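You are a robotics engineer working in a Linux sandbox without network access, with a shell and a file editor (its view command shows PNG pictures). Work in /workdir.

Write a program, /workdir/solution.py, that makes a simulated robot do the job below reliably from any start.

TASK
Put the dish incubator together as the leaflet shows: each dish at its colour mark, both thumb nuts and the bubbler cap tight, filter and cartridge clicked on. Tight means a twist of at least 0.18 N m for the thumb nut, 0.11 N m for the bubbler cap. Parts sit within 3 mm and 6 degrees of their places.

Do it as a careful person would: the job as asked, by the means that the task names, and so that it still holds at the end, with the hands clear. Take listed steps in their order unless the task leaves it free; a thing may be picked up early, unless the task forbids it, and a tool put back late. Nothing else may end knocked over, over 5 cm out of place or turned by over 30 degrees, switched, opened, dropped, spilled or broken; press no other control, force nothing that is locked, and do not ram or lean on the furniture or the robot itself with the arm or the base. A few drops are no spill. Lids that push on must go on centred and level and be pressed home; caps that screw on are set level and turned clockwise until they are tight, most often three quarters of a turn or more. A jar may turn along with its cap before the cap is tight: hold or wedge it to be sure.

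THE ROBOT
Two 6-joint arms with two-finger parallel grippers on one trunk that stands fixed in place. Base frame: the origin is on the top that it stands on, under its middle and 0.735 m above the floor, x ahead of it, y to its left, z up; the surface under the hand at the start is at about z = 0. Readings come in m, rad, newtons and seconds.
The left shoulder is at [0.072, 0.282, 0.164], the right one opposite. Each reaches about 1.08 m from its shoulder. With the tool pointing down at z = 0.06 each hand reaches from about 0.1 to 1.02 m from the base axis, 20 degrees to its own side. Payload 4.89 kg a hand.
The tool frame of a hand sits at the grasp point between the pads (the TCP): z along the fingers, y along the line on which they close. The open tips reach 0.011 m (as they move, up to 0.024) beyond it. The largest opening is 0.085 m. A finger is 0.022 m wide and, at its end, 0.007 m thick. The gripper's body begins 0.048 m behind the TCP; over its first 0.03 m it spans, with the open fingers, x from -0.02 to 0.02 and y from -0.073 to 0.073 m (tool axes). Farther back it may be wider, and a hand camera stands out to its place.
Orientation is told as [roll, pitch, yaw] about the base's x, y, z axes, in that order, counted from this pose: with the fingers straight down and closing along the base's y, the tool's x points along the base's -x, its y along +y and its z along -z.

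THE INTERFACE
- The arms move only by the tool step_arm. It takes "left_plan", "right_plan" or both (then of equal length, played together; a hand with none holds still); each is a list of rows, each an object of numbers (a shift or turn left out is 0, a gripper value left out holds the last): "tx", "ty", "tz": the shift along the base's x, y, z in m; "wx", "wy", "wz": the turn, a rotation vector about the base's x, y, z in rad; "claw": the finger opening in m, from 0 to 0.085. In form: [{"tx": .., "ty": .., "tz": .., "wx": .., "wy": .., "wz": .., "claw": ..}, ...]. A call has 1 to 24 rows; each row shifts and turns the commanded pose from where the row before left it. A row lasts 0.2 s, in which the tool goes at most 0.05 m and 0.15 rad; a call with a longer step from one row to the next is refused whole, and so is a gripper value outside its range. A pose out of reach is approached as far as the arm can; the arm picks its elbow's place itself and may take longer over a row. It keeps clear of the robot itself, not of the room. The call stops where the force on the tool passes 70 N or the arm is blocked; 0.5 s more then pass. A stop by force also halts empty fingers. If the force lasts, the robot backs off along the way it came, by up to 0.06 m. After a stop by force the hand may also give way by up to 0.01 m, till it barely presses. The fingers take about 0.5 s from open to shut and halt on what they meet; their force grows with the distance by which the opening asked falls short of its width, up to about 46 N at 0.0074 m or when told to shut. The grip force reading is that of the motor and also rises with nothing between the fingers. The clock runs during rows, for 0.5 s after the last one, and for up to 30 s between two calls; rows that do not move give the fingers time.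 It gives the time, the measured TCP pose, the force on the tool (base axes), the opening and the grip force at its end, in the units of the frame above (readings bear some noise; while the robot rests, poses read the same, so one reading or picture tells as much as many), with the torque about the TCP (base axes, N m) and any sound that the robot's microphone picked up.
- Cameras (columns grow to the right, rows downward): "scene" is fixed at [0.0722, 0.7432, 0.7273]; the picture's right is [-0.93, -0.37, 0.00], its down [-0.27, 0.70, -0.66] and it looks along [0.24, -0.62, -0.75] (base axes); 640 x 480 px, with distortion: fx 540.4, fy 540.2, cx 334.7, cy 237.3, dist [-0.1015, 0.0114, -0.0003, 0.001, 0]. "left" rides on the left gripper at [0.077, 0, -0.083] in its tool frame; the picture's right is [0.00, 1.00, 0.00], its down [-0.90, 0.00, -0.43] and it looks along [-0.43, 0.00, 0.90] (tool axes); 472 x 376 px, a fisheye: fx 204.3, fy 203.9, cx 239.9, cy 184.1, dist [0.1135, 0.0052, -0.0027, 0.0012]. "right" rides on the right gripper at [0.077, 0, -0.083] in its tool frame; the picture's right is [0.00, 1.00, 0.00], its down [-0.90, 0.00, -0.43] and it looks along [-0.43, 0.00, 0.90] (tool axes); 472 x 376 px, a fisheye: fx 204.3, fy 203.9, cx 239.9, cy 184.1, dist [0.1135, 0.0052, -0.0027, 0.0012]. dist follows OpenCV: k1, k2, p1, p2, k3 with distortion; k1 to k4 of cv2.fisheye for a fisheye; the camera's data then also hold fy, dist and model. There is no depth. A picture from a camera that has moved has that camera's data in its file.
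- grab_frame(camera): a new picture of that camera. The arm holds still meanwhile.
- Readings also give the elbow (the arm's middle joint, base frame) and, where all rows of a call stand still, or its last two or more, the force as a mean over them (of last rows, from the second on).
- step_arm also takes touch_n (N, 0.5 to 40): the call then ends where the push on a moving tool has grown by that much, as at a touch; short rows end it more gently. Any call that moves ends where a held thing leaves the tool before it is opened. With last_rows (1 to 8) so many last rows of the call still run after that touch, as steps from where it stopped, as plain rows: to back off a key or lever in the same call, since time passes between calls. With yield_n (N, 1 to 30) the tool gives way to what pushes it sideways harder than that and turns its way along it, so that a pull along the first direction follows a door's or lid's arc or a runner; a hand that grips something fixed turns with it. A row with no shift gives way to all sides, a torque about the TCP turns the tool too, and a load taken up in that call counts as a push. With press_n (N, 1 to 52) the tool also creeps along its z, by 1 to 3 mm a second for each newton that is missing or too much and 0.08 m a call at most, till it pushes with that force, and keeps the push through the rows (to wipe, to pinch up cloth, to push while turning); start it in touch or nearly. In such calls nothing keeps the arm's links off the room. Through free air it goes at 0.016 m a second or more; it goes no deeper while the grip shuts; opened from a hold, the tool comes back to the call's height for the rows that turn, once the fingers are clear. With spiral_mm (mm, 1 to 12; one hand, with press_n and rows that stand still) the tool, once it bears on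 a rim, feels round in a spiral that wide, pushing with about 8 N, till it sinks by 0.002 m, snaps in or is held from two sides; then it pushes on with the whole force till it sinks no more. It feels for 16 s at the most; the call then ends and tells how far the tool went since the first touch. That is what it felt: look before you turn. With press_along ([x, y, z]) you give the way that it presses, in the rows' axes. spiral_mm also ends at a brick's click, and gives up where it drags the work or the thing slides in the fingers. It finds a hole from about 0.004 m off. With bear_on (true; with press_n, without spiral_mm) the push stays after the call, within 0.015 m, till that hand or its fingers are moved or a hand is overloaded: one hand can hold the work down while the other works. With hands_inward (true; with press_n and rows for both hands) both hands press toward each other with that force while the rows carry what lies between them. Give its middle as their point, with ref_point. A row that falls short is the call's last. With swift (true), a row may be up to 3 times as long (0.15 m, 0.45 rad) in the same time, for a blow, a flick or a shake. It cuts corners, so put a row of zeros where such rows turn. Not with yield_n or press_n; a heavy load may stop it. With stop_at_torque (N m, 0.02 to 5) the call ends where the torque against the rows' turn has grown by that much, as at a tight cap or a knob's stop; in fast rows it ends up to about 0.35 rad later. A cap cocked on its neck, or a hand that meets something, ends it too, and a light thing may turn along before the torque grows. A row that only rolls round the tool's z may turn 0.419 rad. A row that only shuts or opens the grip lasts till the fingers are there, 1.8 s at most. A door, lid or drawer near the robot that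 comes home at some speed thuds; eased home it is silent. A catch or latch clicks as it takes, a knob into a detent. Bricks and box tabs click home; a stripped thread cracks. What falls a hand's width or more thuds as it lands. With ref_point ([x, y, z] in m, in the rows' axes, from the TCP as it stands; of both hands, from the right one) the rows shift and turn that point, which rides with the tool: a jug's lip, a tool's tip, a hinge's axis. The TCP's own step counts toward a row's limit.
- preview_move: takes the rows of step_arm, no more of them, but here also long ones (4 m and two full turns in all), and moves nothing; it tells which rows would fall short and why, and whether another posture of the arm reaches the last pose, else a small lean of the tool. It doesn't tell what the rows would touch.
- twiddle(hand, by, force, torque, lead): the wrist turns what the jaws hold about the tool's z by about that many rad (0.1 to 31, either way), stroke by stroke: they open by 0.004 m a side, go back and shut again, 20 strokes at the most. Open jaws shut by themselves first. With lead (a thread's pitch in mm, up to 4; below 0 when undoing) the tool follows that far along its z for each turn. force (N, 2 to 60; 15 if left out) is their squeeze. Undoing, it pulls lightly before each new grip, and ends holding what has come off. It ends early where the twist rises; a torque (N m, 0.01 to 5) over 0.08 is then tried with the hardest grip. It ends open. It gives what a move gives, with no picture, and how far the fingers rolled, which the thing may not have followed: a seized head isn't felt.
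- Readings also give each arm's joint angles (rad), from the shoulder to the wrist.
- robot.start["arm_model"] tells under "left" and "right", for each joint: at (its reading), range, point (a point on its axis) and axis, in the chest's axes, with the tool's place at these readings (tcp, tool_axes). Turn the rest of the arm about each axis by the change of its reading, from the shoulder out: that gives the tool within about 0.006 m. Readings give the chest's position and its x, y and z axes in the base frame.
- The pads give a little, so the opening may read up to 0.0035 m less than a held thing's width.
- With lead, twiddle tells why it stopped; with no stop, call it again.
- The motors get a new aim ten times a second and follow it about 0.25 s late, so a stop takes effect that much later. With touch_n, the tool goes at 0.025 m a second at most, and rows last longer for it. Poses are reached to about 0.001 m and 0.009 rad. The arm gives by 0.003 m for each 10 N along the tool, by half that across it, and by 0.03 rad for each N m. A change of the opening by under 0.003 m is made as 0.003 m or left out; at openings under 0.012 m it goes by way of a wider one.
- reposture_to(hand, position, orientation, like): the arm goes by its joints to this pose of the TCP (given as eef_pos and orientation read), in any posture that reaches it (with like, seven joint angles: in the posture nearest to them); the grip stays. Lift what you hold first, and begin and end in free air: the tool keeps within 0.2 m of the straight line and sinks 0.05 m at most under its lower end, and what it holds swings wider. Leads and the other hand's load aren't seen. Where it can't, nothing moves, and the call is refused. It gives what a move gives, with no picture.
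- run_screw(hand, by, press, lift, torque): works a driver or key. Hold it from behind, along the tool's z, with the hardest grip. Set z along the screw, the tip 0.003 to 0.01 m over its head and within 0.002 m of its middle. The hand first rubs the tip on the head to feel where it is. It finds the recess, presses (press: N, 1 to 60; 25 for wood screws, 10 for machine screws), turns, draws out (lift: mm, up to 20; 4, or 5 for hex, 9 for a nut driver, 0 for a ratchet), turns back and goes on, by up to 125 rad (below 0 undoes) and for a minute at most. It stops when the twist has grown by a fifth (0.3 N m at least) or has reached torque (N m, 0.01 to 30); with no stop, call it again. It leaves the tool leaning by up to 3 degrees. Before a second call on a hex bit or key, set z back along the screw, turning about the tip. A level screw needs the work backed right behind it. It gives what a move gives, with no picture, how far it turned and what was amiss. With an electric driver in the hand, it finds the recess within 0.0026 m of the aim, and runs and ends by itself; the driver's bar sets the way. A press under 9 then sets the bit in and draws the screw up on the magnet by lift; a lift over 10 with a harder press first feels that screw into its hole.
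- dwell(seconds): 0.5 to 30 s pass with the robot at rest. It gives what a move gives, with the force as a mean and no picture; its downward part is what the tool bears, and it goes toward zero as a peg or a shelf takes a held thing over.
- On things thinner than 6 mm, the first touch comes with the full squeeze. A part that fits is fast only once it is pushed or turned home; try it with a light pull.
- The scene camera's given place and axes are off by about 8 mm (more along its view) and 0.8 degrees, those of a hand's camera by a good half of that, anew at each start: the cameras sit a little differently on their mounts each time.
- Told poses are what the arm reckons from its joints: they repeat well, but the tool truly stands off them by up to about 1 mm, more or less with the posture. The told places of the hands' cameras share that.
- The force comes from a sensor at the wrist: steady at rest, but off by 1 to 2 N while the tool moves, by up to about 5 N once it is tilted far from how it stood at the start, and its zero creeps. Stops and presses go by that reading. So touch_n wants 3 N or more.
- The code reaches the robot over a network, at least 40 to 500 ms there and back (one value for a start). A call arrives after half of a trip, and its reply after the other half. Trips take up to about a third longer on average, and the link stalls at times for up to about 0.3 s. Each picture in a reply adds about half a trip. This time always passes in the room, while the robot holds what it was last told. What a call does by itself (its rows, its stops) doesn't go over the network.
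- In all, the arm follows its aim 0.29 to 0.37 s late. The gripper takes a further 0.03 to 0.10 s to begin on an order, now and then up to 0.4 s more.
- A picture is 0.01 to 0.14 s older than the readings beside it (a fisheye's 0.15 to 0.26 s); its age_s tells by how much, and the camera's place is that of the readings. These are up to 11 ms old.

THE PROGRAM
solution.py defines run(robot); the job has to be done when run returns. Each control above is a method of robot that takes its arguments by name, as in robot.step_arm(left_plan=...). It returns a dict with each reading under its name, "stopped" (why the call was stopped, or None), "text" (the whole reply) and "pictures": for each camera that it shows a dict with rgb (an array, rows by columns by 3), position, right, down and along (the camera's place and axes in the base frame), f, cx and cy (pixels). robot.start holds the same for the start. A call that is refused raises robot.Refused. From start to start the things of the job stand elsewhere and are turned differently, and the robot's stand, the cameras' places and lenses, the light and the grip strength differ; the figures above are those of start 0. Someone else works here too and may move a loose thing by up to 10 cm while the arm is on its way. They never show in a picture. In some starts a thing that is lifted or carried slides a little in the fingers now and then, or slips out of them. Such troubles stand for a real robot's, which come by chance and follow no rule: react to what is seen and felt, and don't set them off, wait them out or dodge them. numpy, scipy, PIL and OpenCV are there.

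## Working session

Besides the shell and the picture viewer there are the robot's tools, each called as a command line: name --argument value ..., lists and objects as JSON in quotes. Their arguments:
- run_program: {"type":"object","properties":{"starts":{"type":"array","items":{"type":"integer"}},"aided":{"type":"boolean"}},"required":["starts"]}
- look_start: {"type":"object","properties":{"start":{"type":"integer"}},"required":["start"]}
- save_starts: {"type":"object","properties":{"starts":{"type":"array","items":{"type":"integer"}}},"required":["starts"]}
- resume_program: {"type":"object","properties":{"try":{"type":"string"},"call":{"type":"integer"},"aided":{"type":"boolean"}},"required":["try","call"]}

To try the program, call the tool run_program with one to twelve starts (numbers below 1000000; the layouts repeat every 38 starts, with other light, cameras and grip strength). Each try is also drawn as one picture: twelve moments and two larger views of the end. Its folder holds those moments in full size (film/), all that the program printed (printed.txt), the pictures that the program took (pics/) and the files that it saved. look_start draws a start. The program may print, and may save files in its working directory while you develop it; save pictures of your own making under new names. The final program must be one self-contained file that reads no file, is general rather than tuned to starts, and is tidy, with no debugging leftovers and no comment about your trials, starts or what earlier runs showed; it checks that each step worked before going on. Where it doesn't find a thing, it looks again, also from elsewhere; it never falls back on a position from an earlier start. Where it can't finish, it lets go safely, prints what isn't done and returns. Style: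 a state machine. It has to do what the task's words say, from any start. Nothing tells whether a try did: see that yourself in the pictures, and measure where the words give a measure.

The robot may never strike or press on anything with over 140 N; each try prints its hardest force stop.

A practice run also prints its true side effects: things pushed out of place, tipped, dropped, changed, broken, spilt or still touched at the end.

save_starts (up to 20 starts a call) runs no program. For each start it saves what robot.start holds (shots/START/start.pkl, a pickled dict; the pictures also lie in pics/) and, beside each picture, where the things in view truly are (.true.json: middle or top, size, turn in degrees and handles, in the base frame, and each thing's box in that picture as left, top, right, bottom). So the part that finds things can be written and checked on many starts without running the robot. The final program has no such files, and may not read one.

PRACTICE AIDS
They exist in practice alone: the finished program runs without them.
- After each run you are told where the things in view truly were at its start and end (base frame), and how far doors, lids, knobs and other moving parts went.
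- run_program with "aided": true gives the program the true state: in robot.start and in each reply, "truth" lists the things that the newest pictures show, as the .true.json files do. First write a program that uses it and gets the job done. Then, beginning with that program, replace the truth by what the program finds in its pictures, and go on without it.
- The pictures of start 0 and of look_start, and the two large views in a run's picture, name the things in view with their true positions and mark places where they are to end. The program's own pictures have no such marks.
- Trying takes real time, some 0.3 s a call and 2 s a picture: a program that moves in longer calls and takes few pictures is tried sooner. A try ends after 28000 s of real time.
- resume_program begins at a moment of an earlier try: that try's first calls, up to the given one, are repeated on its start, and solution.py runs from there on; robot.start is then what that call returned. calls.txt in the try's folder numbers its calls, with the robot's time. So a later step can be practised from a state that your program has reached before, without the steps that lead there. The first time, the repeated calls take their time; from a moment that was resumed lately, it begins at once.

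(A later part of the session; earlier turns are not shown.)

View /workdir/view/a.png

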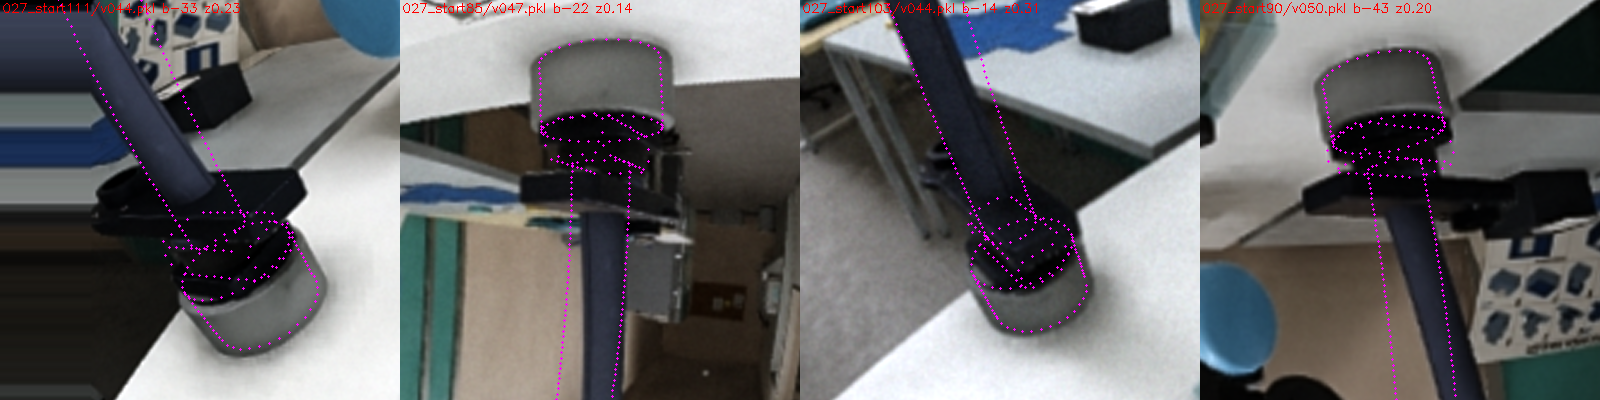

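```bash
cd /workdir && wc -l src/*.py && cat src/p4_arms.py src/p5_world.py
```

```text
  203 src/p1_shapes.py
  177 src/p2_models.py
  273 src/p3_vision.py
  197 src/p4_arms.py
  288 src/p5_world.py
  378 src/p6_eyes.py
  478 src/p7_job.py
 1994 total


# ---------------------------------------------------------------- the arms

MOST_ROWS = 24
HOVER = 0.06


class Trouble(Exception):
    """A step did not go as it should; it may be tried again."""


def beads(start, end, radius, count):
    """A link as a row of spheres: x, y, z and radius."""
    return np.c_[np.linspace(start, end, count), np.full(count, radius)]


def gap_between(first, second):
    return (length(first[:, None, :3] - second[None, :, :3]) - first[:, 3:] - second[:, 3]).min()


def line(start, goal, step=0.045):
    """Poses one row apart on the straight way from start to goal, without start."""
    shift, swing = goal[:3, 3] - start[:3, 3], rotvec(goal[:3, :3] @ start[:3, :3].T)
    count = int(max(length(shift) / step, length(swing) / 0.14)) + 1
    return [rigid(start[:3, 3] + share * shift, turn(share * swing) @ start[:3, :3])
            for share in np.arange(1, count + 1) / count]


def rows_through(poses):
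    steps = [np.r_[after[:3, 3] - before[:3, 3], rotvec(after[:3, :3] @ before[:3, :3].T)]
             for before, after in zip(poses, poses[1:])]
    return [dict(zip(("tx", "ty", "tz", "wx", "wy", "wz"), step.tolist())) for step in steps]


class Link:
    """The robot and its latest readings."""

    def __init__(self, robot):
        self.robot, self.reading, self.sounds = robot, dict(robot.start), ""

    def call(self, control, **arguments):
        try:
            reply = getattr(self.robot, control)(**arguments)
        except self.robot.Refused as refusal:
            raise Trouble(f"{control} was refused: {refusal}") from refusal
        self.reading.update(reply)
        self.sounds += str(reply.get("heard", ""))
        return reply


class Arm:
    """One arm: its geometry, its readings and its moves."""

    UPPER, FORE, SIDESTEP, WRIST, HAND = 0.425, 0.392, 0.134, 0.1, 0.242
    ROLL_LIMIT, ELBOW_ROOM, GIVE = 2.85, 0.31, 0.3 * MM

    def __init__(self, link, side):
        self.link, self.side = link, side
        self.mirror = -1 if side == "left" else 1
        self.shoulder = np.add(link.robot.start["arm_model"][side]["point"][0], link.reading["chest position"])
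        self.camera = Camera()
        self.rest = rigid(self.shoulder + (0.27, 0.2 * self.mirror, 0.456), DOWN)

    @property
    def pose(self):
        rotation = Rotation.from_euler("xyz", self.read("orientation")).as_matrix()
        return rigid(self.read("eef_pos"), rotation @ DOWN)

    @property
    def opening(self):
        return float(self.read("grip_width"))

    def read(self, name):
        return np.array(self.link.reading[f"{self.side}_{name}"])

    def pan(self, tool):
        """The direction of the arm's plane."""
        wrist = tool[:3, 3] - self.HAND * tool[:3, 2] - self.shoulder
        offset = np.arcsin(min(1, self.SIDESTEP / length(wrist[:2])))
        return np.arctan2(wrist[1], wrist[0]) - self.mirror * offset

    def links(self, tool):
        """Spheres that cover the arm's inner and outer links, and the room left to its limits."""
        pan, along = self.pan(tool), tool[:3, 2]
        out = np.array([np.cos(pan), np.sin(pan), 0])
        across = np.cross(Z, out)
        inward = self.mirror * across
        wrist = tool[:3, 3] - self.HAND * along
        offset = np.cross(along, across)
        knuckle = wrist - self.WRIST * unit(offset)
        span = np.array([(knuckle - self.shoulder) @ out, knuckle[2] - self.shoulder[2]])
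        reach = length(span)
        cosine = (self.UPPER ** 2 + reach ** 2 - self.FORE ** 2) / (2 * self.UPPER * reach)
        rise = np.arctan2(span[1], span[0]) + np.arccos(np.clip(cosine, -1, 1))
        elbow = self.shoulder + self.UPPER * (np.cos(rise) * out + np.sin(rise) * Z)
        step = self.SIDESTEP * inward
        inner = np.vstack([beads(self.shoulder * (1, 1, 0), self.shoulder, 0.065, 4),
                           beads(self.shoulder, self.shoulder + 1.1 * step, 0.06, 4),
                           beads(self.shoulder + step, elbow + step, 0.052, 11)])
        outer = np.vstack([beads(elbow + step, elbow, 0.065, 3), beads(elbow, knuckle - step, 0.048, 10),
                           beads(knuckle - step, knuckle - step / 2, 0.066, 2), beads(knuckle, wrist, 0.052, 3),
                           beads(wrist - 0.015 * along, wrist + 0.12 * along, 0.044, 4)])
        roll = angle_between(tool[:3, 0], -unit(offset))
        room = min(reach - 0.157, 0.8 - reach, span[0] - 0.02, length(offset) - 0.4, (self.ROLL_LIMIT - roll) / 4,
                   (0.75 - unit(offset)[2]) / 4)
        return inner, outer, room

    def sweep(self, start, goal, elbow_room=ELBOW_ROOM):
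        """A way across that stays clear of the arm's own foot and keeps the wrist's roll in range."""
        def angles(tool):
            yaw, lean = yaw_and_lean(tool)
            return np.r_[self.pan(tool) + wrap(yaw - self.pan(tool)), lean]

        def pushed_out(position):
            offset = (position - self.shoulder) * (1, 1, 0)
            return position + unit(offset) * max(0, elbow_room - length(offset))

        first, last = angles(start), angles(goal)
        here, there = pushed_out(start[:3, 3]), pushed_out(goal[:3, 3])
        count = int(max(length(there - here) / 0.04, length(last - first) / 0.13)) + 1
        corners = [start]
        for share in np.arange(count + 1) / count:
            between = first + share * (last - first)
            corners.append(rigid(pushed_out(here + share * (there - here)), attitude(between[0], between[1:])))
        corners.append(goal)
        return [pose for before, after in zip(corners, corners[1:]) if not np.allclose(before, after)
                for pose in line(before, after)]

    def reaches(self, way):
        """Ask the robot whether it can follow this way."""
        poses = [self.pose, *way]
        picks = np.unique(np.linspace(0, len(way), MOST_ROWS + 1).round().astype(int))
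        reply = self.link.call("preview_move", **{self.side + "_plan": rows_through([poses[i] for i in picks])})
        return "fall short" not in reply["text"]

    def step(self, rows, **options):
        """Play rows. Returns why they were stopped, if they were."""
        for first in range(0, len(rows), MOST_ROWS):
            plan = {self.side + "_plan": rows[first:first + MOST_ROWS]}
            stopped = self.link.call("step_arm", **plan, **options)["stopped"]
            if stopped:
                return stopped
        return None

    def follow(self, way):
        """Go through free air, and make sure that the way's end was reached."""
        goal = way[-1]
        for _ in range(3):
            stopped = self.step(rows_through([self.pose, *way]) + [{}])
            miss = length(self.pose[:3, 3] - goal[:3, 3])
            if stopped or miss > 20 * MM:
                break
            if miss < 1.5 * MM:
                return
            way = line(self.pose, goal)
        if stopped or miss > 4 * MM:
            raise Trouble(f"the {self.side} hand did not get where it was sent: {stopped or 'out of reach'}")

    def move(self, goal, step=0.045):
        self.follow(line(self.pose, goal, step))

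    def shift_to(self, position):
        self.move(rigid(position, self.pose[:3, :3]))

    def feel(self, goal, force=4, step=1.2 * MM):
        """Creep toward goal. Returns whether something was touched on the way."""
        return self.step(rows_through([self.pose, *line(self.pose, goal, step)]), touch_n=force) is not None

    def lower(self, goal):
        """Come down between things, and stop at any touch."""
        if self.feel(goal, 6, 4 * MM):
            raise Trouble(f"the {self.side} hand met something on its way down")

    def rise(self, height=HOVER):
        self.move(shifted(self.pose, height * Z), 0.025)

    def press(self, force, rows, **options):
        self.step([{}] * rows, press_n=force, press_along=[0, 0, -1], **options)

    def ease_off(self):
        """Take away the push that a press leaves behind."""
        push = self.read("contact_force")[2]
        if push > 6:
            self.feel(shifted(self.pose, push * self.GIVE * Z), step=0.5 * MM)

    def set_fingers(self, opening):
        if abs(opening - self.opening) > 1.5 * MM:
            self.step([{"claw": float(np.clip(opening, 0, WIDE_OPEN))}, {}, {}])

    def holds(self, handle):
        return abs(self.opening - handle.width) < 2.5 * MM

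    def picture(self, other):
        picture = self.link.call("grab_frame", camera=self.side)["pictures"][self.side]
        body = np.vstack([self.links(self.pose)[0], *other.links(other.pose)[:2]])
        return View(picture, self.camera, self.pose, self.opening, body)


# ---------------------------------------------------------------- the bench, ways over it and grasps

CRUISE, MARGIN = 0.09, 0.02
LEAST_GAP, ROOMY = 1 * MM, 2.2 * MM
LEANS = np.array([0, 15, 30, 45, 60, 75, 90]) * DEG


def on_table(point):
    return point[0] > 0.15


def distance_to(view, part, pose):
    return length(view.eye - carry(pose, part.shown[0].centre))


class Item:
    """A part of the kit where it was last seen, and the view that showed it there."""

    def __init__(self, part, pose, view=None):
        self.part, self.pose, self.seated = part, pose, False
        self.seen_in(view)

    def seen_in(self, view):
        self.view, self.distance = view, distance_to(view, self.part, self.pose) if view else np.inf

    @property
    def key(self):
        """The middle of the solid that it is known by."""
        return carry(self.pose, self.part.shown[0].centre)

    @property
    def perched(self):
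        """Whether it is a flat part that leans on something, so that its tilt is unsure."""
        return not self.part.can_lie and tilt(self.pose) > 2 * DEG and self.pose[2, 3] > BOARD_TOP + 2 * MM


@dataclass
class Stance:
    """Where the hand stands to take or leave an item, and how much room it has there."""

    cost: float
    gap: float
    opening: float
    tool: np.ndarray


@dataclass
class Grasp:
    """How an arm takes an item and sets it down. hold is the item's pose in the tool's frame."""

    arm: Arm
    item: Item
    handle: Handle
    hold: np.ndarray
    pick: Stance = None
    place: Stance = None
    aside: bool = False

    @property
    def margin(self):
        """The room to leave round the load. What is only put aside may hang askew."""
        return MARGIN + 0.25 * self.item.part.bound * self.aside


class World:
    """All that the arms have to keep clear of."""

    def __init__(self, arms):
        self.arms, self.items = arms, []
        self.bumps = []  # tool poses at which a hand met something
        self.base = self.bench = None
        self.leaflet_shift = 0.0

    def other(self, arm):
        return self.arms[1 - self.arms.index(arm)]

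    def on_base(self, place, height=0.0, yaw=0.0):
        """A pose on the incubator, from a place in mm."""
        return self.base @ rigid((place[0] * MM, place[1] * MM, height), turn(yaw * Z))

    def missing(self):
        """The parts of the kit whose places are not known."""
        parts = list(KIT)
        for item in self.items:
            parts.remove(item.part)
        return parts

    def loose(self, part):
        """The items of this part that are still to be set, the level and well seen ones first."""
        items = [item for item in self.items if item.part is part and not item.seated]
        return sorted(items, key=lambda item: (tilt(item.pose) > 3 * DEG, item.distance))

    def tops(self):
        """The level faces that something may rest on, the highest first: height, solid and pose."""
        faces = [(item.part.solids[-1], item.pose) for item in self.items if item.seated and item.part.sides == 2]
        faces += [(HOUSING, self.base), (BOARD, self.bench), (TABLE, self.bench)]
        tops = [(carry(pose, solid.centre)[2] + solid.half[2], solid, pose) for solid, pose in faces]
        return sorted(tops, key=lambda top: -top[0])

    def floor(self, point):
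        """The height of the face under this point."""
        return next((height for height, solid, pose in self.tops()
                     if solid.distance(carry(inverse(pose), (*point[:2], height - MM))) <= 6 * MM), 0)

    def obstacles(self, without=None):
        fixed = [(BASE, self.base), *((thing, self.bench) for thing in (BENCH, *FIXTURES))]
        return fixed + [(item.part, item.pose) for item in self.items if item is not without]

    @property
    def leaflet(self):
        return self.bench @ shifted(LEAFLET_POSE, self.leaflet_shift * Y)

    def surroundings(self):
        return [(LEAFLET, self.leaflet), (WALLS, self.bench), (MAST, np.eye(4))]

    @staticmethod
    def gaps(points, obstacles, radius=0.0, far=0.06):
        """For each obstacle, its distance from the nearest point, up to far."""
        found = np.full(len(obstacles), far)
        radius = np.broadcast_to(radius, len(points))
        for index, (thing, pose) in enumerate(obstacles):
            offset = points - carry(pose, thing.middle)
            near = np.einsum("ij,ij->i", offset, offset) < (thing.bound + radius + far) ** 2
            if near.any():
                found[index] = min(far, (thing.distance(carry(inverse(pose), points[near])) - radius[near]).min())
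        return found

    def arm_room(self, arm, tool, hand):
        """Room, less a margin, from the arm's limits, from itself, the resting arm and the surroundings."""
        inner, outer, room = arm.links(tool)
        if room < 0:
            return room
        hand = np.c_[hand[::5], np.zeros(len(hand[::5]))]
        other = self.other(arm)
        other_hand = beads(other.rest[:3, 3], carry(other.rest, (0.03, 0, -0.1)), 0.08, 2)
        moving = np.vstack([hand, outer])
        return min(room, gap_between(hand, inner) - 0.03,
                   gap_between(moving, np.vstack([*other.links(other.rest)[:2], other_hand])) - 0.012,
                   self.gaps(moving[:, :3], self.surroundings(), moving[:, 3]).min() - 0.012,
                   self.gaps(outer[:, :3], self.obstacles(), outer[:, 3]).min() - 0.015)

    def is_free(self, arm, tool, opening, load=None):
        """Whether the hand, and what it carries, is well clear of everything at this pose."""
        points, margin = carry(tool, hand_points(round(opening, 3))), MARGIN
        if load:
            points, margin = np.vstack([points, carry(tool @ load.hold, load.item.part.skin)]), load.margin
        clear = points[:, 2].min() > CRUISE and self.gaps(points, self.obstacles(load and load.item)).min() > margin
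        return clear and self.arm_room(arm, tool, points) >= 0

    def route(self, arm, start, goal, opening, load=None):
        """The lowest free way that goes straight up, across and straight down; None without one."""
        ceilings = sorted({0.3, max(0.3, start[2, 3], goal[2, 3])})
        for ceiling, height in itertools.product(ceilings, np.arange(0.11, 0.42, 0.03)):
            above = [rigid((*pose[:2, 3], np.clip(pose[2, 3], height, max(height, ceiling))), pose[:3, :3])
                     for pose in (start, goal)]
            across = [above[0], *arm.sweep(*above)]
            if all(self.is_free(arm, tool, opening, load) for tool in across[::-1]):
                return line(start, above[0]) + across[1:] + line(above[1], goal)
        return None

    def vantage(self, arm, point, yaws, heights):
        """A way to a pose at which the arm's camera is over this point; None without one."""
        for height, yaw in itertools.product(heights, yaws):
            axes = attitude(yaw)
            tool = rigid((*(point - 0.75 * axes @ LENS)[:2], height), axes)
            way = self.is_free(arm, tool, WIDE_OPEN) and self.route(arm, arm.pose, tool, WIDE_OPEN)
            if way:
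                return way
        return None

    def stance(self, grasp, gripping):
        """How the hand stands round its item at this pose, with the best opening; None without room."""
        arm, width, tool = grasp.arm, grasp.handle.width, gripping @ inverse(grasp.hold)
        shut, others = carry(tool, hand_points(width)), self.obstacles(grasp.item)
        if arm.links(tool)[2] < 0 or self.gaps(shut, others, far=0.01).min() < LEAST_GAP:
            return None
        room = min(self.arm_room(arm, shifted(tool, rise * Z), shut + rise * Z) for rise in (0, HOVER, 2 * HOVER))
        if room < 0:
            return None
        roll = abs(wrap(yaw_and_lean(tool)[0] - arm.pan(tool)))
        bumps = sum(np.allclose(tool, bump, atol=(0.2, 0.2, 0.2, 5 * MM)) for bump in self.bumps)
        awkward, options = 0.3 * np.exp(-room / 0.01) + 0.03 * roll + abs(tool[2, 1]) + 2 * bumps, []
        for play in (10 * MM, 6.5 * MM, 4 * MM, 2.5 * MM):
            opening = round(min(width + 2 * play, WIDE_OPEN), 3)
            points = carry(tool, hand_points(opening))
            points = points[points[:, 2] < 0.17]
            column = np.vstack([points + rise * Z for rise in (0, 0.012, 0.025, 0.045)])
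            gaps = self.gaps(column, [*others, (grasp.item.part, gripping)], far=0.02)
            if gaps.min() > LEAST_GAP:
                cost = np.exp(-gaps / (4 * MM)).sum() + awkward
                options.append(Stance(cost, LEAST_GAP if bumps else gaps.min(), opening, tool))
            if gaps[:-1].min() > 2 * MM + play:
                break
        return min(options, key=lambda option: option.cost, default=None)

    def best_stance(self, grasp, pose, most_lean=78 * DEG):
        """Of the turns about the item's axis that look alike, the one at which the hand stands best."""
        count, options = grasp.item.part.sides or 18, []
        if count > 4 and tilt(pose) > 10 * DEG:
            pose = rigid(pose[:3, 3], level_across(pose[:3, 2]))
        for angle in np.arange(count) * 2 * np.pi / count:
            gripping = pose @ rigid(rotation=turn(angle * Z))
            tool = gripping @ inverse(grasp.hold)
            if abs(tool[2, 1]) < 0.3 and angle_between(tool[:3, 2], -Z) < most_lean:
                options.append(self.stance(grasp, gripping))
        return min(filter(None, options), key=lambda option: option.cost, default=None)

    def picks(self, item, handle, arms, size, slide):
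        """The grasps by which the item can be lifted, with the hand leaning off its axis by this much."""
        for arm, lean in itertools.product(arms, {size, -size}):
            grasp = Grasp(arm, item, handle, handle.hold(lean, tilt(item.pose), slide))
            grasp.pick = self.best_stance(grasp, item.pose, 53 * DEG)
            if grasp.pick:
                yield grasp

    def grasps(self, item, goal, arms):
        """Ways to take the item and set it upright at goal: the roomy and upright ones first."""
        def cost(grasp):
            return grasp.pick.cost + grasp.place.cost + 0.3 * arms.index(grasp.arm)

        tipped, tight = tilt(item.pose), []
        slides = (0, 2 * MM) if tipped < 30 * DEG else (0, 5 * MM, 9 * MM, -5 * MM)
        for slide, size in itertools.product(slides, sorted(LEANS, key=lambda size: max(size, abs(tipped - size)))):
            found = []
            for grasp in self.picks(item, item.part.handle, arms, size, slide):
                grasp.place = self.best_stance(grasp, goal)
                if grasp.place:
                    (found if min(grasp.pick.gap, grasp.place.gap) > ROOMY else tight).append(grasp)
            yield from sorted(found, key=cost)
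        yield from sorted(tight, key=cost)

    def detours(self, item, goal, arms):
        """Ways to move the item to a free spot; with a goal, to one from which it can be taken there."""
        tipped = tilt(item.pose)
        picks = [grasp for handle in item.part.handles(tipped) for size, slide in handle.variants(tipped)
                 for grasp in self.picks(item, handle, arms, size, slide)]
        picks.sort(key=lambda grasp: (grasp.pick.gap < ROOMY, grasp.pick.cost + 2 * grasp.pick.tool[2, 2]))
        return self.asides(item, picks[:8], goal) if picks else ()

    def asides(self, item, picks, goal):
        """These grasps, each time with a free spot as the place."""
        lies, near = item.pose, item.key if goal is None else (item.key + goal[:3, 3]) / 2
        for spot in itertools.islice(self.spots(item, near), 120):
            for grasp in picks:
                grasp.place, grasp.aside = self.best_stance(grasp, spot, 62 * DEG), True
                if grasp.place:
                    item.pose = spot
                    onward = goal is None or any(each.pick.gap > ROOMY for each in self.grasps(item, goal, self.arms))
                    item.pose = lies
                    if onward:
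                        yield grasp
                    break

    def clearings(self, item, goal, arms):
        """Ways to move a loose neighbour that keeps the hands off the item."""
        items = self.items
        for other in items:
            if other is not item and not other.seated and length(other.key - item.key) < 0.16:
                self.items = [each for each in items if each is not other]
                helps = any(self.grasps(item, goal, arms))
                self.items = items
                if helps:
                    yield from self.detours(other, None, arms)

    def ways(self, items, goal, arms):
        """All grasps that get one of these items nearer to goal, the direct ones first."""
        for plan, item in itertools.product((self.grasps, self.detours, self.clearings), items):
            if not (item.perched and plan == self.grasps):
                yield from plan(item, goal, arms)

    def spots(self, item, near):
        """Poses in which the item could rest, clear of all else, on the board or the table."""
        part, others = item.part, self.obstacles(item)[:1] + self.obstacles(item)[2:] + self.surroundings()
        yaws = () if part is CAP else (0, 90) if part.sides == 2 else (0,)
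        rotations = [self.base[:3, :3] @ turn(yaw * DEG * Z) for yaw in yaws]
        if part is CAP or (part.spares and tilt(item.pose) > 30 * DEG):
            rotations += [turn(yaw * DEG * Z) @ turn(90 * DEG * X) for yaw in range(0, 360, 45)]
        grid = itertools.product(np.arange(-200, 201, 40) * MM, np.arange(-480, 481, 40) * MM, [0])
        for point in sorted(carry(self.bench, list(grid)), key=lambda point: length(point - near)):
            for rotation in rotations:
                skin = (part.skin - part.middle) @ rotation.T + point
                floors = {self.floor(corner) for corner in skin[::9] + 0.5 * (skin[::9] - point)}
                if len(floors) == 1 and on_table(point) and length((point - item.key)[:2]) > 0.05:
                    rise = (max(floors) - skin[:, 2].min()) * Z
                    if self.gaps(skin + rise, others).min() > 0.035:
                        yield rigid(point + rise - rotation @ part.middle, rotation)
```

```bash
cd /workdir && cat src/p6_eyes.py
```

```text
# ---------------------------------------------------------------- finding things

CAMERA_SIGMA = [4 * MM] * 3 + [0.7 * DEG] * 3 + [0.004, 0.006, 0.006]
SIGHT, NEAR = 0.55, 0.29
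LEAST_MERIT = 0.38


def on_the_flat(shift, swing):
    """A fit's sigma for something that stands level at a known height."""
    return [shift, shift, 1e-5, 1e-5, 1e-5, swing]


def loosely(shift, rise, swing):
    """A fit's sigma for something that may be tipped."""
    return [shift, shift, rise, swing, swing, swing]


class Plan:
    """A picture laid flat on a level plane under the camera."""

    def __init__(self, view, height, cell, half_size):
        steps = np.arange(-half_size, half_size, cell)
        x, y = np.meshgrid(view.eye[0] + steps, view.eye[1] + steps, indexing="ij")
        self.view, self.cell, self.points = view, cell, np.dstack([x, y, np.full(x.shape, height)])
        self.pixels = view.project(self.points)
        self.colours, self.inside = view.colours(self.pixels), view.in_frame(self.pixels)

    def painted(self, paint):
        return self.inside & (likeness(paint, self.colours) > 0.5)

    def blobs(self, mask, least, most):
        """The pixels at the middles of patches whose largest inner circle has a radius in this range."""
        filled = np.zeros(mask.shape, np.uint8)
        outlines, _ = cv2.findContours(mask.astype(np.uint8), cv2.RETR_LIST, cv2.CHAIN_APPROX_NONE)
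        for outline in outlines:
            if cv2.contourArea(outline) < (4 * most / self.cell) ** 2:
                cv2.drawContours(filled, [outline], 0, 1, cv2.FILLED)
        depth = cv2.distanceTransform(filled, cv2.DIST_L2, 5) * self.cell
        count, labels = cv2.connectedComponents((depth > least).astype(np.uint8))
        patches = [np.nonzero(labels == label) for label in range(1, count)]
        return [self.pixels[patch].mean(0) for patch in patches if depth[patch].max() < most]

    def rings(self, radius):
        """The pixels at the middles of bright rings round a darker hole."""
        bright, size = self.colours.min(-1), round(radius / self.cell)
        kernel = cv2.circle(np.zeros((2 * size + 1,) * 2, np.uint8), (size, size), size, 1)
        hole = cv2.blur(bright, (size, size))
        return self.blobs(cv2.erode(bright, kernel) > 1.12 * hole + 0.02, 0, radius)

    def windows(self, paint, radius):
        """The pixels at the middles of round gaps of about this radius in a paint."""
        count, labels = cv2.connectedComponents((~self.painted(paint)).astype(np.uint8))
        shares = np.bincount(labels.ravel()) * self.cell ** 2 / (np.pi * radius ** 2)
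        return [self.pixels[labels == label].mean(0) for label in range(1, count) if 0.5 < shares[label] < 2.5]

    def unlike_the_ground(self, bench):
        """Where the picture is bluer than the table, and where it is paler than the board."""
        below = self.view.at_height(self.pixels, BOARD_TOP)
        off_board = BOARD.distance(carry(inverse(bench), below)) > 3 * MM
        shade, board = self.colours[..., 0], (~off_board & self.painted("board")).astype(np.float32)
        window = (round(0.14 / self.cell),) * 2
        paler = shade * cv2.blur(board, window) > 1.16 * cv2.blur(shade * board, window)
        return off_board & self.painted("water"), ~off_board & self.painted("glass") & paler


def attitudes(part, tips):
    """Rotations in which a part may be found, tipped by these angles."""
    for tip in tips:
        yaws = range(0, 360, 20) if tip else range(0, 360 // part.sides, 15) if part.sides else [0]
        yield from (turn(yaw * DEG * Z) @ turn(tip * X) for yaw in yaws)


class Eyes:
    """Keeps the world in step with the pictures."""

    def __init__(self, world):
        self.world = world
        self.marks = {}

    def face(self):
        """The flat features on the incubator's top."""
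        return [MAT, *(Solid(colour, (3, 18), -0.02, 0, place) for colour, place in self.marks.items())]

    def landmarks(self):
        """What the incubator is known by, and the least quality of a true fit.

        The cover's walls blur the edges of the mat, so the dishes stand in for it once they are set.
        """
        world = self.world
        dishes = [item for item in world.items if item.seated and item.part in DISHES.values()]
        if len(dishes) < len(DISHES):
            return [*self.face(), *([RING] if self.marks else [])], 0.3
        lids = [dish.part.shown[0].moved(carry(inverse(world.base), dish.key)) for dish in dishes]
        return [*self.face()[1:], RING, *lids], 0.15

    def screens(self, without=None):
        """The solids that may hide something or be its backdrop."""
        world = self.world
        things = [(item.part.shown, item.pose) for item in world.items if item is not without]
        things += [([*BASE.solids, MAT], world.base), ([HOLDER, BOARD], world.bench),
                   (LEAFLET.solids, world.leaflet)]
        return [(solid, pose) for solids, pose in things for solid in solids if solid.paint not in CLEAR_PAINTS]

    @staticmethod
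    def base_guesses(view):
        """Poses at which a plan of the picture looks like the white housing with its dark mat."""
        plan = Plan(view, BASE_TOP, 6 * MM, 0.75)
        seen = view.sees(plan.points.reshape(-1, 3)).reshape(plan.points.shape[:2])
        shades = np.where(seen, plan.colours.min(-1), 0.5).astype(np.float32)
        steps = np.arange(-30, 31) * plan.cell
        patch, guesses = np.array(list(itertools.product(steps, steps, [-0.01 * MM]))), []
        for yaw in np.arange(0, 360, 5) * DEG:
            local = patch @ turn(yaw * Z)
            outside = HOUSING.distance(local - MM * Z)
            shade = np.where(MAT.distance(local) <= 0, 0.15, np.where(outside <= 0, 1.0, 0.5))
            shade, mask = (image.reshape(61, 61).astype(np.float32) for image in (shade, outside < 20 * MM))
            match = np.nan_to_num(cv2.matchTemplate(shades, shade, cv2.TM_CCOEFF_NORMED, mask=mask), posinf=0)
            row, column = np.unravel_index(match.argmax(), match.shape)
            guesses.append((match.max(), rigid(plan.points[row + 30, column + 30], turn(yaw * Z))))
        return [pose for score, pose in sorted(guesses, key=lambda guess: -guess[0])[:3] if score > 0.55]

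    def find_base(self, views, near=None):
        """Search the views for the incubator, anywhere or near a pose. Returns its pose, or None."""
        best, (solids, best_quality) = None, self.landmarks()
        for view in views:
            for guess in self.base_guesses(view):
                if near is not None and not np.allclose(guess, near, atol=(0.7, 0.7, 0.7, 0.12)):
                    continue
                reach = max(3, 12 * MM * view.focal[0] / length(view.eye - guess[:3, 3]))
                pose, quality = fit(solids, guess, [view], on_the_flat(10 * MM, 5 * DEG), np.geomspace(reach, 1.5, 5))
                if quality > best_quality:
                    best, best_quality = pose, quality
        return best

    def read_marks(self, views):
        """Learn which colour stands at which mark. Returns whether all four were clear."""
        votes = np.zeros((4, 4))
        for view, (row, place) in itertools.product(views, enumerate(MARK_PLACES)):
            strip = carry(self.world.on_base(place), np.outer(spread(14 * MM, 4 * MM), Y))
            strip = strip[view.sees(strip, self.screens())]
            if len(strip):
                votes[row] += [view.paint_at(colour, strip).sum() for colour in COLOURS]
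        order = max(itertools.permutations(range(4)), key=lambda order: votes[range(4), order].sum())
        self.marks = {COLOURS[index]: place for index, place in zip(order, MARK_PLACES)}
        return (votes[range(4), order] > 0.6 * votes.sum(1) + 2).all()

    def calibrate(self, views):
        """Fit one camera's error, with the incubator's pose, to views from several sides."""
        world, camera, found = self.world, views[0].camera, self.find_base(views, self.world.base)
        if found is not None:
            world.base = world.bench = found
        for sigma, reaches in [(8 * MM, (12, 9, 6, 4, 3)), (3 * MM, (2.5, 2, 1.5))]:
            world.base, quality = fit(self.face(), world.base, views, on_the_flat(sigma, 2 * DEG) + CAMERA_SIGMA,
                                      reaches, self.screens())
            if not self.marks and not self.read_marks(views):
                self.marks = {}
        return quality > 0.45 and bool(self.marks) and length(camera.error[:3]) < 25 * MM

    def find_bench(self, views):
        """Place the board, which the incubator stands on at first, and the leaflet behind it."""
        world = self.world
        world.bench = world.base
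        pose, quality = fit([BOARD, HOLDER], world.base, views, on_the_flat(10 * MM, 2 * DEG),
                            screens=[(HOUSING, world.base)])
        if quality > 0.3:
            world.bench = pose
        across, ink, count = np.arange(-350, 351, 5) * MM, 0, 1e-6
        sheet = carry(world.bench @ LEAFLET_POSE, list(itertools.product([0], across, np.arange(20, 200, 4) * MM)))
        for view in views:
            seen = view.sees(sheet).reshape(len(across), -1)
            shade = view.colours(view.project(sheet).reshape(len(across), -1, 2)).min(-1)
            busy = (np.abs(np.diff(shade, 2, axis=1)) > 0.04) & seen[:, 2:] & seen[:, :-2]
            ink, count = ink + busy.sum(1), count + seen.sum(1)
        printed = np.where(count > 10, np.minimum(ink / count, 0.2) - 0.1, 0)
        shifts = np.arange(-120, 121, 5) * MM
        world.leaflet_shift = max(shifts, key=lambda shift: printed[np.abs(across - shift) < 195 * MM].sum())

    def sightings(self, part, low, high):
        """Spots of two plans that may show one of the part's solids, and how it would be tipped."""
        tips = (0, 90 * DEG) if part.can_lie else (0,)
        if part is BOTTLE:
            neck, glass, water = part.shown
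            mouth = neck.moved(neck.centre + neck.half * Z)
            yield from ((mouth, pixel, tips[:1]) for pixel in high.rings(10 * MM))
            for solid, mask in zip((water, glass), low.unlike_the_ground(self.world.bench)):
                yield from ((solid, pixel, tips) for pixel in low.blobs(mask, 9 * MM, 35 * MM))
        if part is DISHES["yellow"]:
            yield from ((part.solids[1], pixel, tips) for pixel in low.windows("yellow", 11 * MM))
        for solid in part.shown[:2 if part is CARTRIDGE else 1]:
            least = solid.half.min() if part.can_lie else solid.half[0]
            if solid.paint in VIVID_PAINTS:
                pixels = low.blobs(low.painted(solid.paint), 0.6 * least, 1.3 * solid.half[0] + 10 * MM)
                yield from ((solid, pixel, tips) for pixel in pixels)

    def explained(self, view, paint, pixel):
        """Whether a spot of this paint belongs to the robot, the leaflet or something known."""
        world = self.world
        low, high = (view.at_height(pixel[None], height) for height in (0.01, 0.085))
        if length(low[0] - view.eye) > SIGHT or view.shows_robot_at(low[0]):
            return True
        alike = (paint, "mat") if paint in VIVID_PAINTS else (*CLEAR_PAINTS, "white")
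        things = [(item.part.solids, item.pose) for item in world.items]
        things += [([*self.face(), RING], world.base), ([HOLDER], world.bench)]
        screens = [(solid, pose) for solids, pose in things for solid in solids if solid.paint in alike]
        screens += [(SOCKET, world.base)] if paint == "black" else []
        tall = [(thing.solids[0], pose) for thing, pose in world.surroundings()]
        return not (view.sees(low, screens) & view.sees(high, tall))[0]

    def guesses(self, view, part, solid, pixel, tips):
        """Poses at which the part, resting on something, shows this solid at this pixel."""
        tops = self.world.tops()
        for rotation in attitudes(part, tips):
            rise = (rotation @ solid.centre)[2] - (part.skin @ rotation[2]).min()
            for height, face, pose in tops:
                point = view.at_height(pixel, height + rise)
                if face.distance(carry(inverse(pose), point - (rise + MM) * Z)) <= 6 * MM:
                    yield rigid(point - rotation @ solid.centre, rotation)
                    if face is BOARD:
                        break

    def laid_level(self, part, pose):
        """The nearest pose in which the part stands or lies level on what is under it."""
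        axis, key = pose[:3, 2], part.shown[0].centre
        if part.can_lie and tilt(pose) > 45 * DEG:
            rotation = level_across(unit(axis * (1, 1, 0)))
        else:
            rotation = turn(shortest_turn(axis, Z)) @ pose[:3, :3]
        level = rigid(carry(pose, key) - rotation @ key, rotation)
        floor = self.world.floor(carry(pose, key)) + (TUBE_PLAY if part is CAP and tilt(level) < 45 * DEG else 0)
        return shifted(level, (floor - carry(level, part.skin)[:, 2].min()) * Z)

    def over_board(self, points, margin):
        offsets = carry(inverse(self.world.bench), points) - BOARD.centre
        return (np.abs(offsets) < BOARD.half + margin)[:, :2].all(1)

    def propped(self, part, pose):
        """The pose in which a flat-bottomed part rests here, perhaps with one end on the board."""
        foot, level = part.solids[-1], turn(shortest_turn(pose[:3, 2], Z)) @ pose[:3, :3]
        rim = foot.sharp_edges()[:, :3] * (1, 1, 0) @ level.T
        floors = BOARD_TOP * self.over_board(rim + pose[:3, 3], 3 * MM)
        slope_x, slope_y, height = linprog(Z, -(rim + Z), -floors, bounds=(None, None)).x
        return rigid((*pose[:2, 3], height), turn((slope_y, -slope_x, 0)) @ level)

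    def in_the_holder(self, part, pose):
        """Whether the part would lie where the holder is."""
        depth = -HOLDER.distance(carry(inverse(self.world.bench) @ pose, part.skin)).min()
        return depth > 7 * MM and (part is not CAP or tilt(pose) > 20 * DEG)

    @staticmethod
    def judge(part, pose, views, screens, sigma, reaches=(4, 3, 2, 1.5)):
        """Fit the part. Returns its pose and a merit that counts both its edges and its paints."""
        pose, quality = fit(part.shown, pose, views, sigma, reaches, screens)
        seen, painted = appearance(part, pose, views[-1], screens)
        return pose, quality / (0.75 if part is BOTTLE else 1) * ramp(painted, 0.2, 0.7) * ramp(seen, 0.3, 0.6)

    def measure(self, part, pose, views, screens):
        """Fit the part at rest on the level or on the board's edge, or tipped where near views clearly say so."""
        options, level = [], self.laid_level(part, pose)
        if distance_to(views[-1], part, pose) < NEAR:
            swing, doubt = (25 * DEG, 0.1 / len(views)) if part.can_lie else (8 * DEG, 0.25)
            pose, merit = self.judge(part, pose, views, screens, loosely(5 * MM, 3 * MM * len(views), swing))
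            level = self.laid_level(part, pose)
            shift, swing = part.apart(pose, level)
            if shift > 4 * MM or swing > max(3 * DEG, 3 * MM / part.bound):
                sunk = max(0, -self.world.gaps(carry(pose, part.skin), self.world.obstacles()[:2]).min())
                sight = views[-1].eye - pose[:3, 3]
                options.append((shifted(pose, sunk * sight / sight[2]), merit - doubt))
        level, merit = self.judge(part, level, views, screens, on_the_flat(5 * MM, 15 * DEG))
        sunk = self.over_board(carry(level, part.skin), -4 * MM).any() and level[2, 3] < BOARD_TOP / 2
        options.append((level, merit - 0.15 * sunk))
        if not part.can_lie and tilt(self.propped(part, level)) > 1 * DEG:
            for _ in range(2):
                level, merit = self.judge(part, self.propped(part, level), views, screens, on_the_flat(5 * MM, 5 * DEG))
            options.append((level, merit))
        return max(options, key=lambda option: option[1])

    def identify(self, part, guesses, views, screens):
        """The best of these guesses, fitted, and its merit. Standing is likelier than lying."""
        screens = [screen for screen in screens if any(view.may_matter(screen, part, guesses[0]) for view in views)]
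        reaches, count = ((8, 4), 6) if part is BOTTLE else ((4,), 3)
        rough = [self.judge(part, guess, views, screens, on_the_flat(5 * MM, 8 * DEG), reaches)
                 for guess in guesses if not self.in_the_holder(part, guess)]
        rough = sorted((pair for pair in rough if pair[1] > LEAST_MERIT / 4), key=lambda pair: -pair[1])
        standing, lying = ([pose for pose, _ in rough if (tilt(pose) > 20 * DEG) == flag] for flag in (False, True))
        fine = [self.measure(part, pose, views, screens) for pose in standing[:3] + lying[:count]]
        return max(fine, key=lambda pair: pair[1] - 0.06 * tilt(pair[0]), default=(guesses[0], 0.0))

    def search(self, views, leads=()):
        """Add to the world those missing parts that the views show. leads are items just given up."""
        world, found = self.world, []
        for view in views if world.missing() else ():
            plans = [Plan(view, height, 1.5 * MM, min(0.42, 1.5 * view.eye[2])) for height in (0.025, 0.075)]
            trials = [(item.part, item.part.heart, view.project(item.key), [item.pose]) for item in leads]
            trials += [(part, solid.paint, pixel, list(self.guesses(view, part, solid, pixel, tips)))
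                       for part in dict.fromkeys(world.missing())
                       for solid, pixel, tips in self.sightings(part, *plans)
                       if not self.explained(view, solid.paint, pixel)]
            found += [(*self.identify(part, guesses, [view], self.screens()), part, view, paint, pixel)
                      for part, paint, pixel, guesses in trials]
        for pose, merit, part, view, paint, pixel in sorted(found, key=lambda each: -each[1]):
            if merit > LEAST_MERIT and part in world.missing() and not self.explained(view, paint, pixel):
                world.items.append(Item(part, pose, view))
        return found

    def follow_base(self, view):
        """Fit the incubator anew where the view shows it well; what is on it moves along."""
        world, (solids, least_quality) = self.world, self.landmarks()
        dishes = [dish.shown[0] for dish in DISHES.values() if MAT not in solids]
        screens = [screen for screen in self.screens() if screen[0] not in (HOUSING, MAT, *dishes)]
        outline = carry(world.base, np.vstack([solid.sharp_edges()[:, :3] + solid.centre for solid in solids]))
        if length(view.eye - world.base[:3, 3]) > NEAR or view.sees(outline, screens).mean() < 0.4:
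            return
        pose, quality = fit(solids, world.base, [view], on_the_flat(2 * MM, 0.5 * DEG), (4, 3, 2, 1.5), screens)
        if quality < least_quality:
            pose = self.find_base([view], world.base)
        if pose is not None:
            for item in world.items:
                if item.seated:
                    item.pose = pose @ inverse(world.base) @ item.pose
            world.base = pose

    def follow_holder(self, view):
        """Correct the board's place by the holder on it, where the view shows that well."""
        world, screens = self.world, [screen for screen in self.screens() if screen[0] is not HOLDER]
        outline = carry(world.bench, HOLDER.sharp_edges()[:, :3] + HOLDER.centre)
        if length(view.eye - outline.mean(0)) < 0.24 and view.sees(outline, screens).mean() > 0.7:
            pose, quality = fit([HOLDER], world.bench, [view], on_the_flat(3 * MM, 1e-5), screens=screens)
            if quality > 0.5:
                world.bench = pose

    def observe(self, view, held=None):
        """Check the loose items that this view shows from near, and look for those that are missing."""
        world, doubted = self.world, {}
        self.follow_base(view)
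        self.follow_holder(view)
        for item in world.items:
            part, screens = item.part, self.screens(item)
            if item.seated or item is held or distance_to(view, part, item.pose) > NEAR:
                continue
            screens = [screen for screen in screens if view.may_matter(screen, part, item.pose)]
            seen, painted = appearance(part, item.pose, view, screens)
            pose, merit = self.judge(part, item.pose, [view], screens, on_the_flat(5 * MM, 10 * DEG))
            unsure = merit < LEAST_MERIT or item.distance > NEAR or length((pose - item.pose)[:3, 3]) > 3 * MM
            if (seen > 0.85 and unsure) or (seen > 0.6 and merit < LEAST_MERIT / 3):
                doubted[item] = painted > 0.4 and merit > LEAST_MERIT / 2
        world.items = [item for item in world.items if item not in doubted]
        self.search([view], doubted)
        for item, likely in doubted.items():
            pixel = view.project(item.key)
            if likely and item.part in world.missing() and not self.explained(view, item.part.heart, pixel):
                world.items.append(item)

    def refine(self, item, views):
        """Fit an item to these views together. Returns whether they agree on it."""
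        part = item.part
        tips = np.array([0, 45, 90] if part.can_lie else [0]) * DEG
        pivots = [solid.centre for solid in (part.shown[::2] if part is BOTTLE else part.shown[:1])]
        guesses = [rigid(carry(item.pose, pivot) - rotation @ pivot, rotation)
                   for pivot, rotation in itertools.product(pivots, attitudes(part, tips))]
        pose, merit = self.identify(part, [item.pose, *guesses], views, self.screens(item))
        if merit > LEAST_MERIT:
            item.pose = pose
        return merit > LEAST_MERIT

    def look(self, arm, held=None):
        """Take a picture and bring the world up to date with it."""
        view = arm.picture(self.world.other(arm))
        self.observe(view, held)
        return view

    def settle(self, item, view, sigma, least_merit=LEAST_MERIT / 2):
        """Fit a seated item anew, where the view shows it. Returns whether it does."""
        pose, merit = self.judge(item.part, item.pose, [view], self.screens(item), sigma)
        if merit > least_merit:
            item.pose = pose
        return merit > least_merit
```

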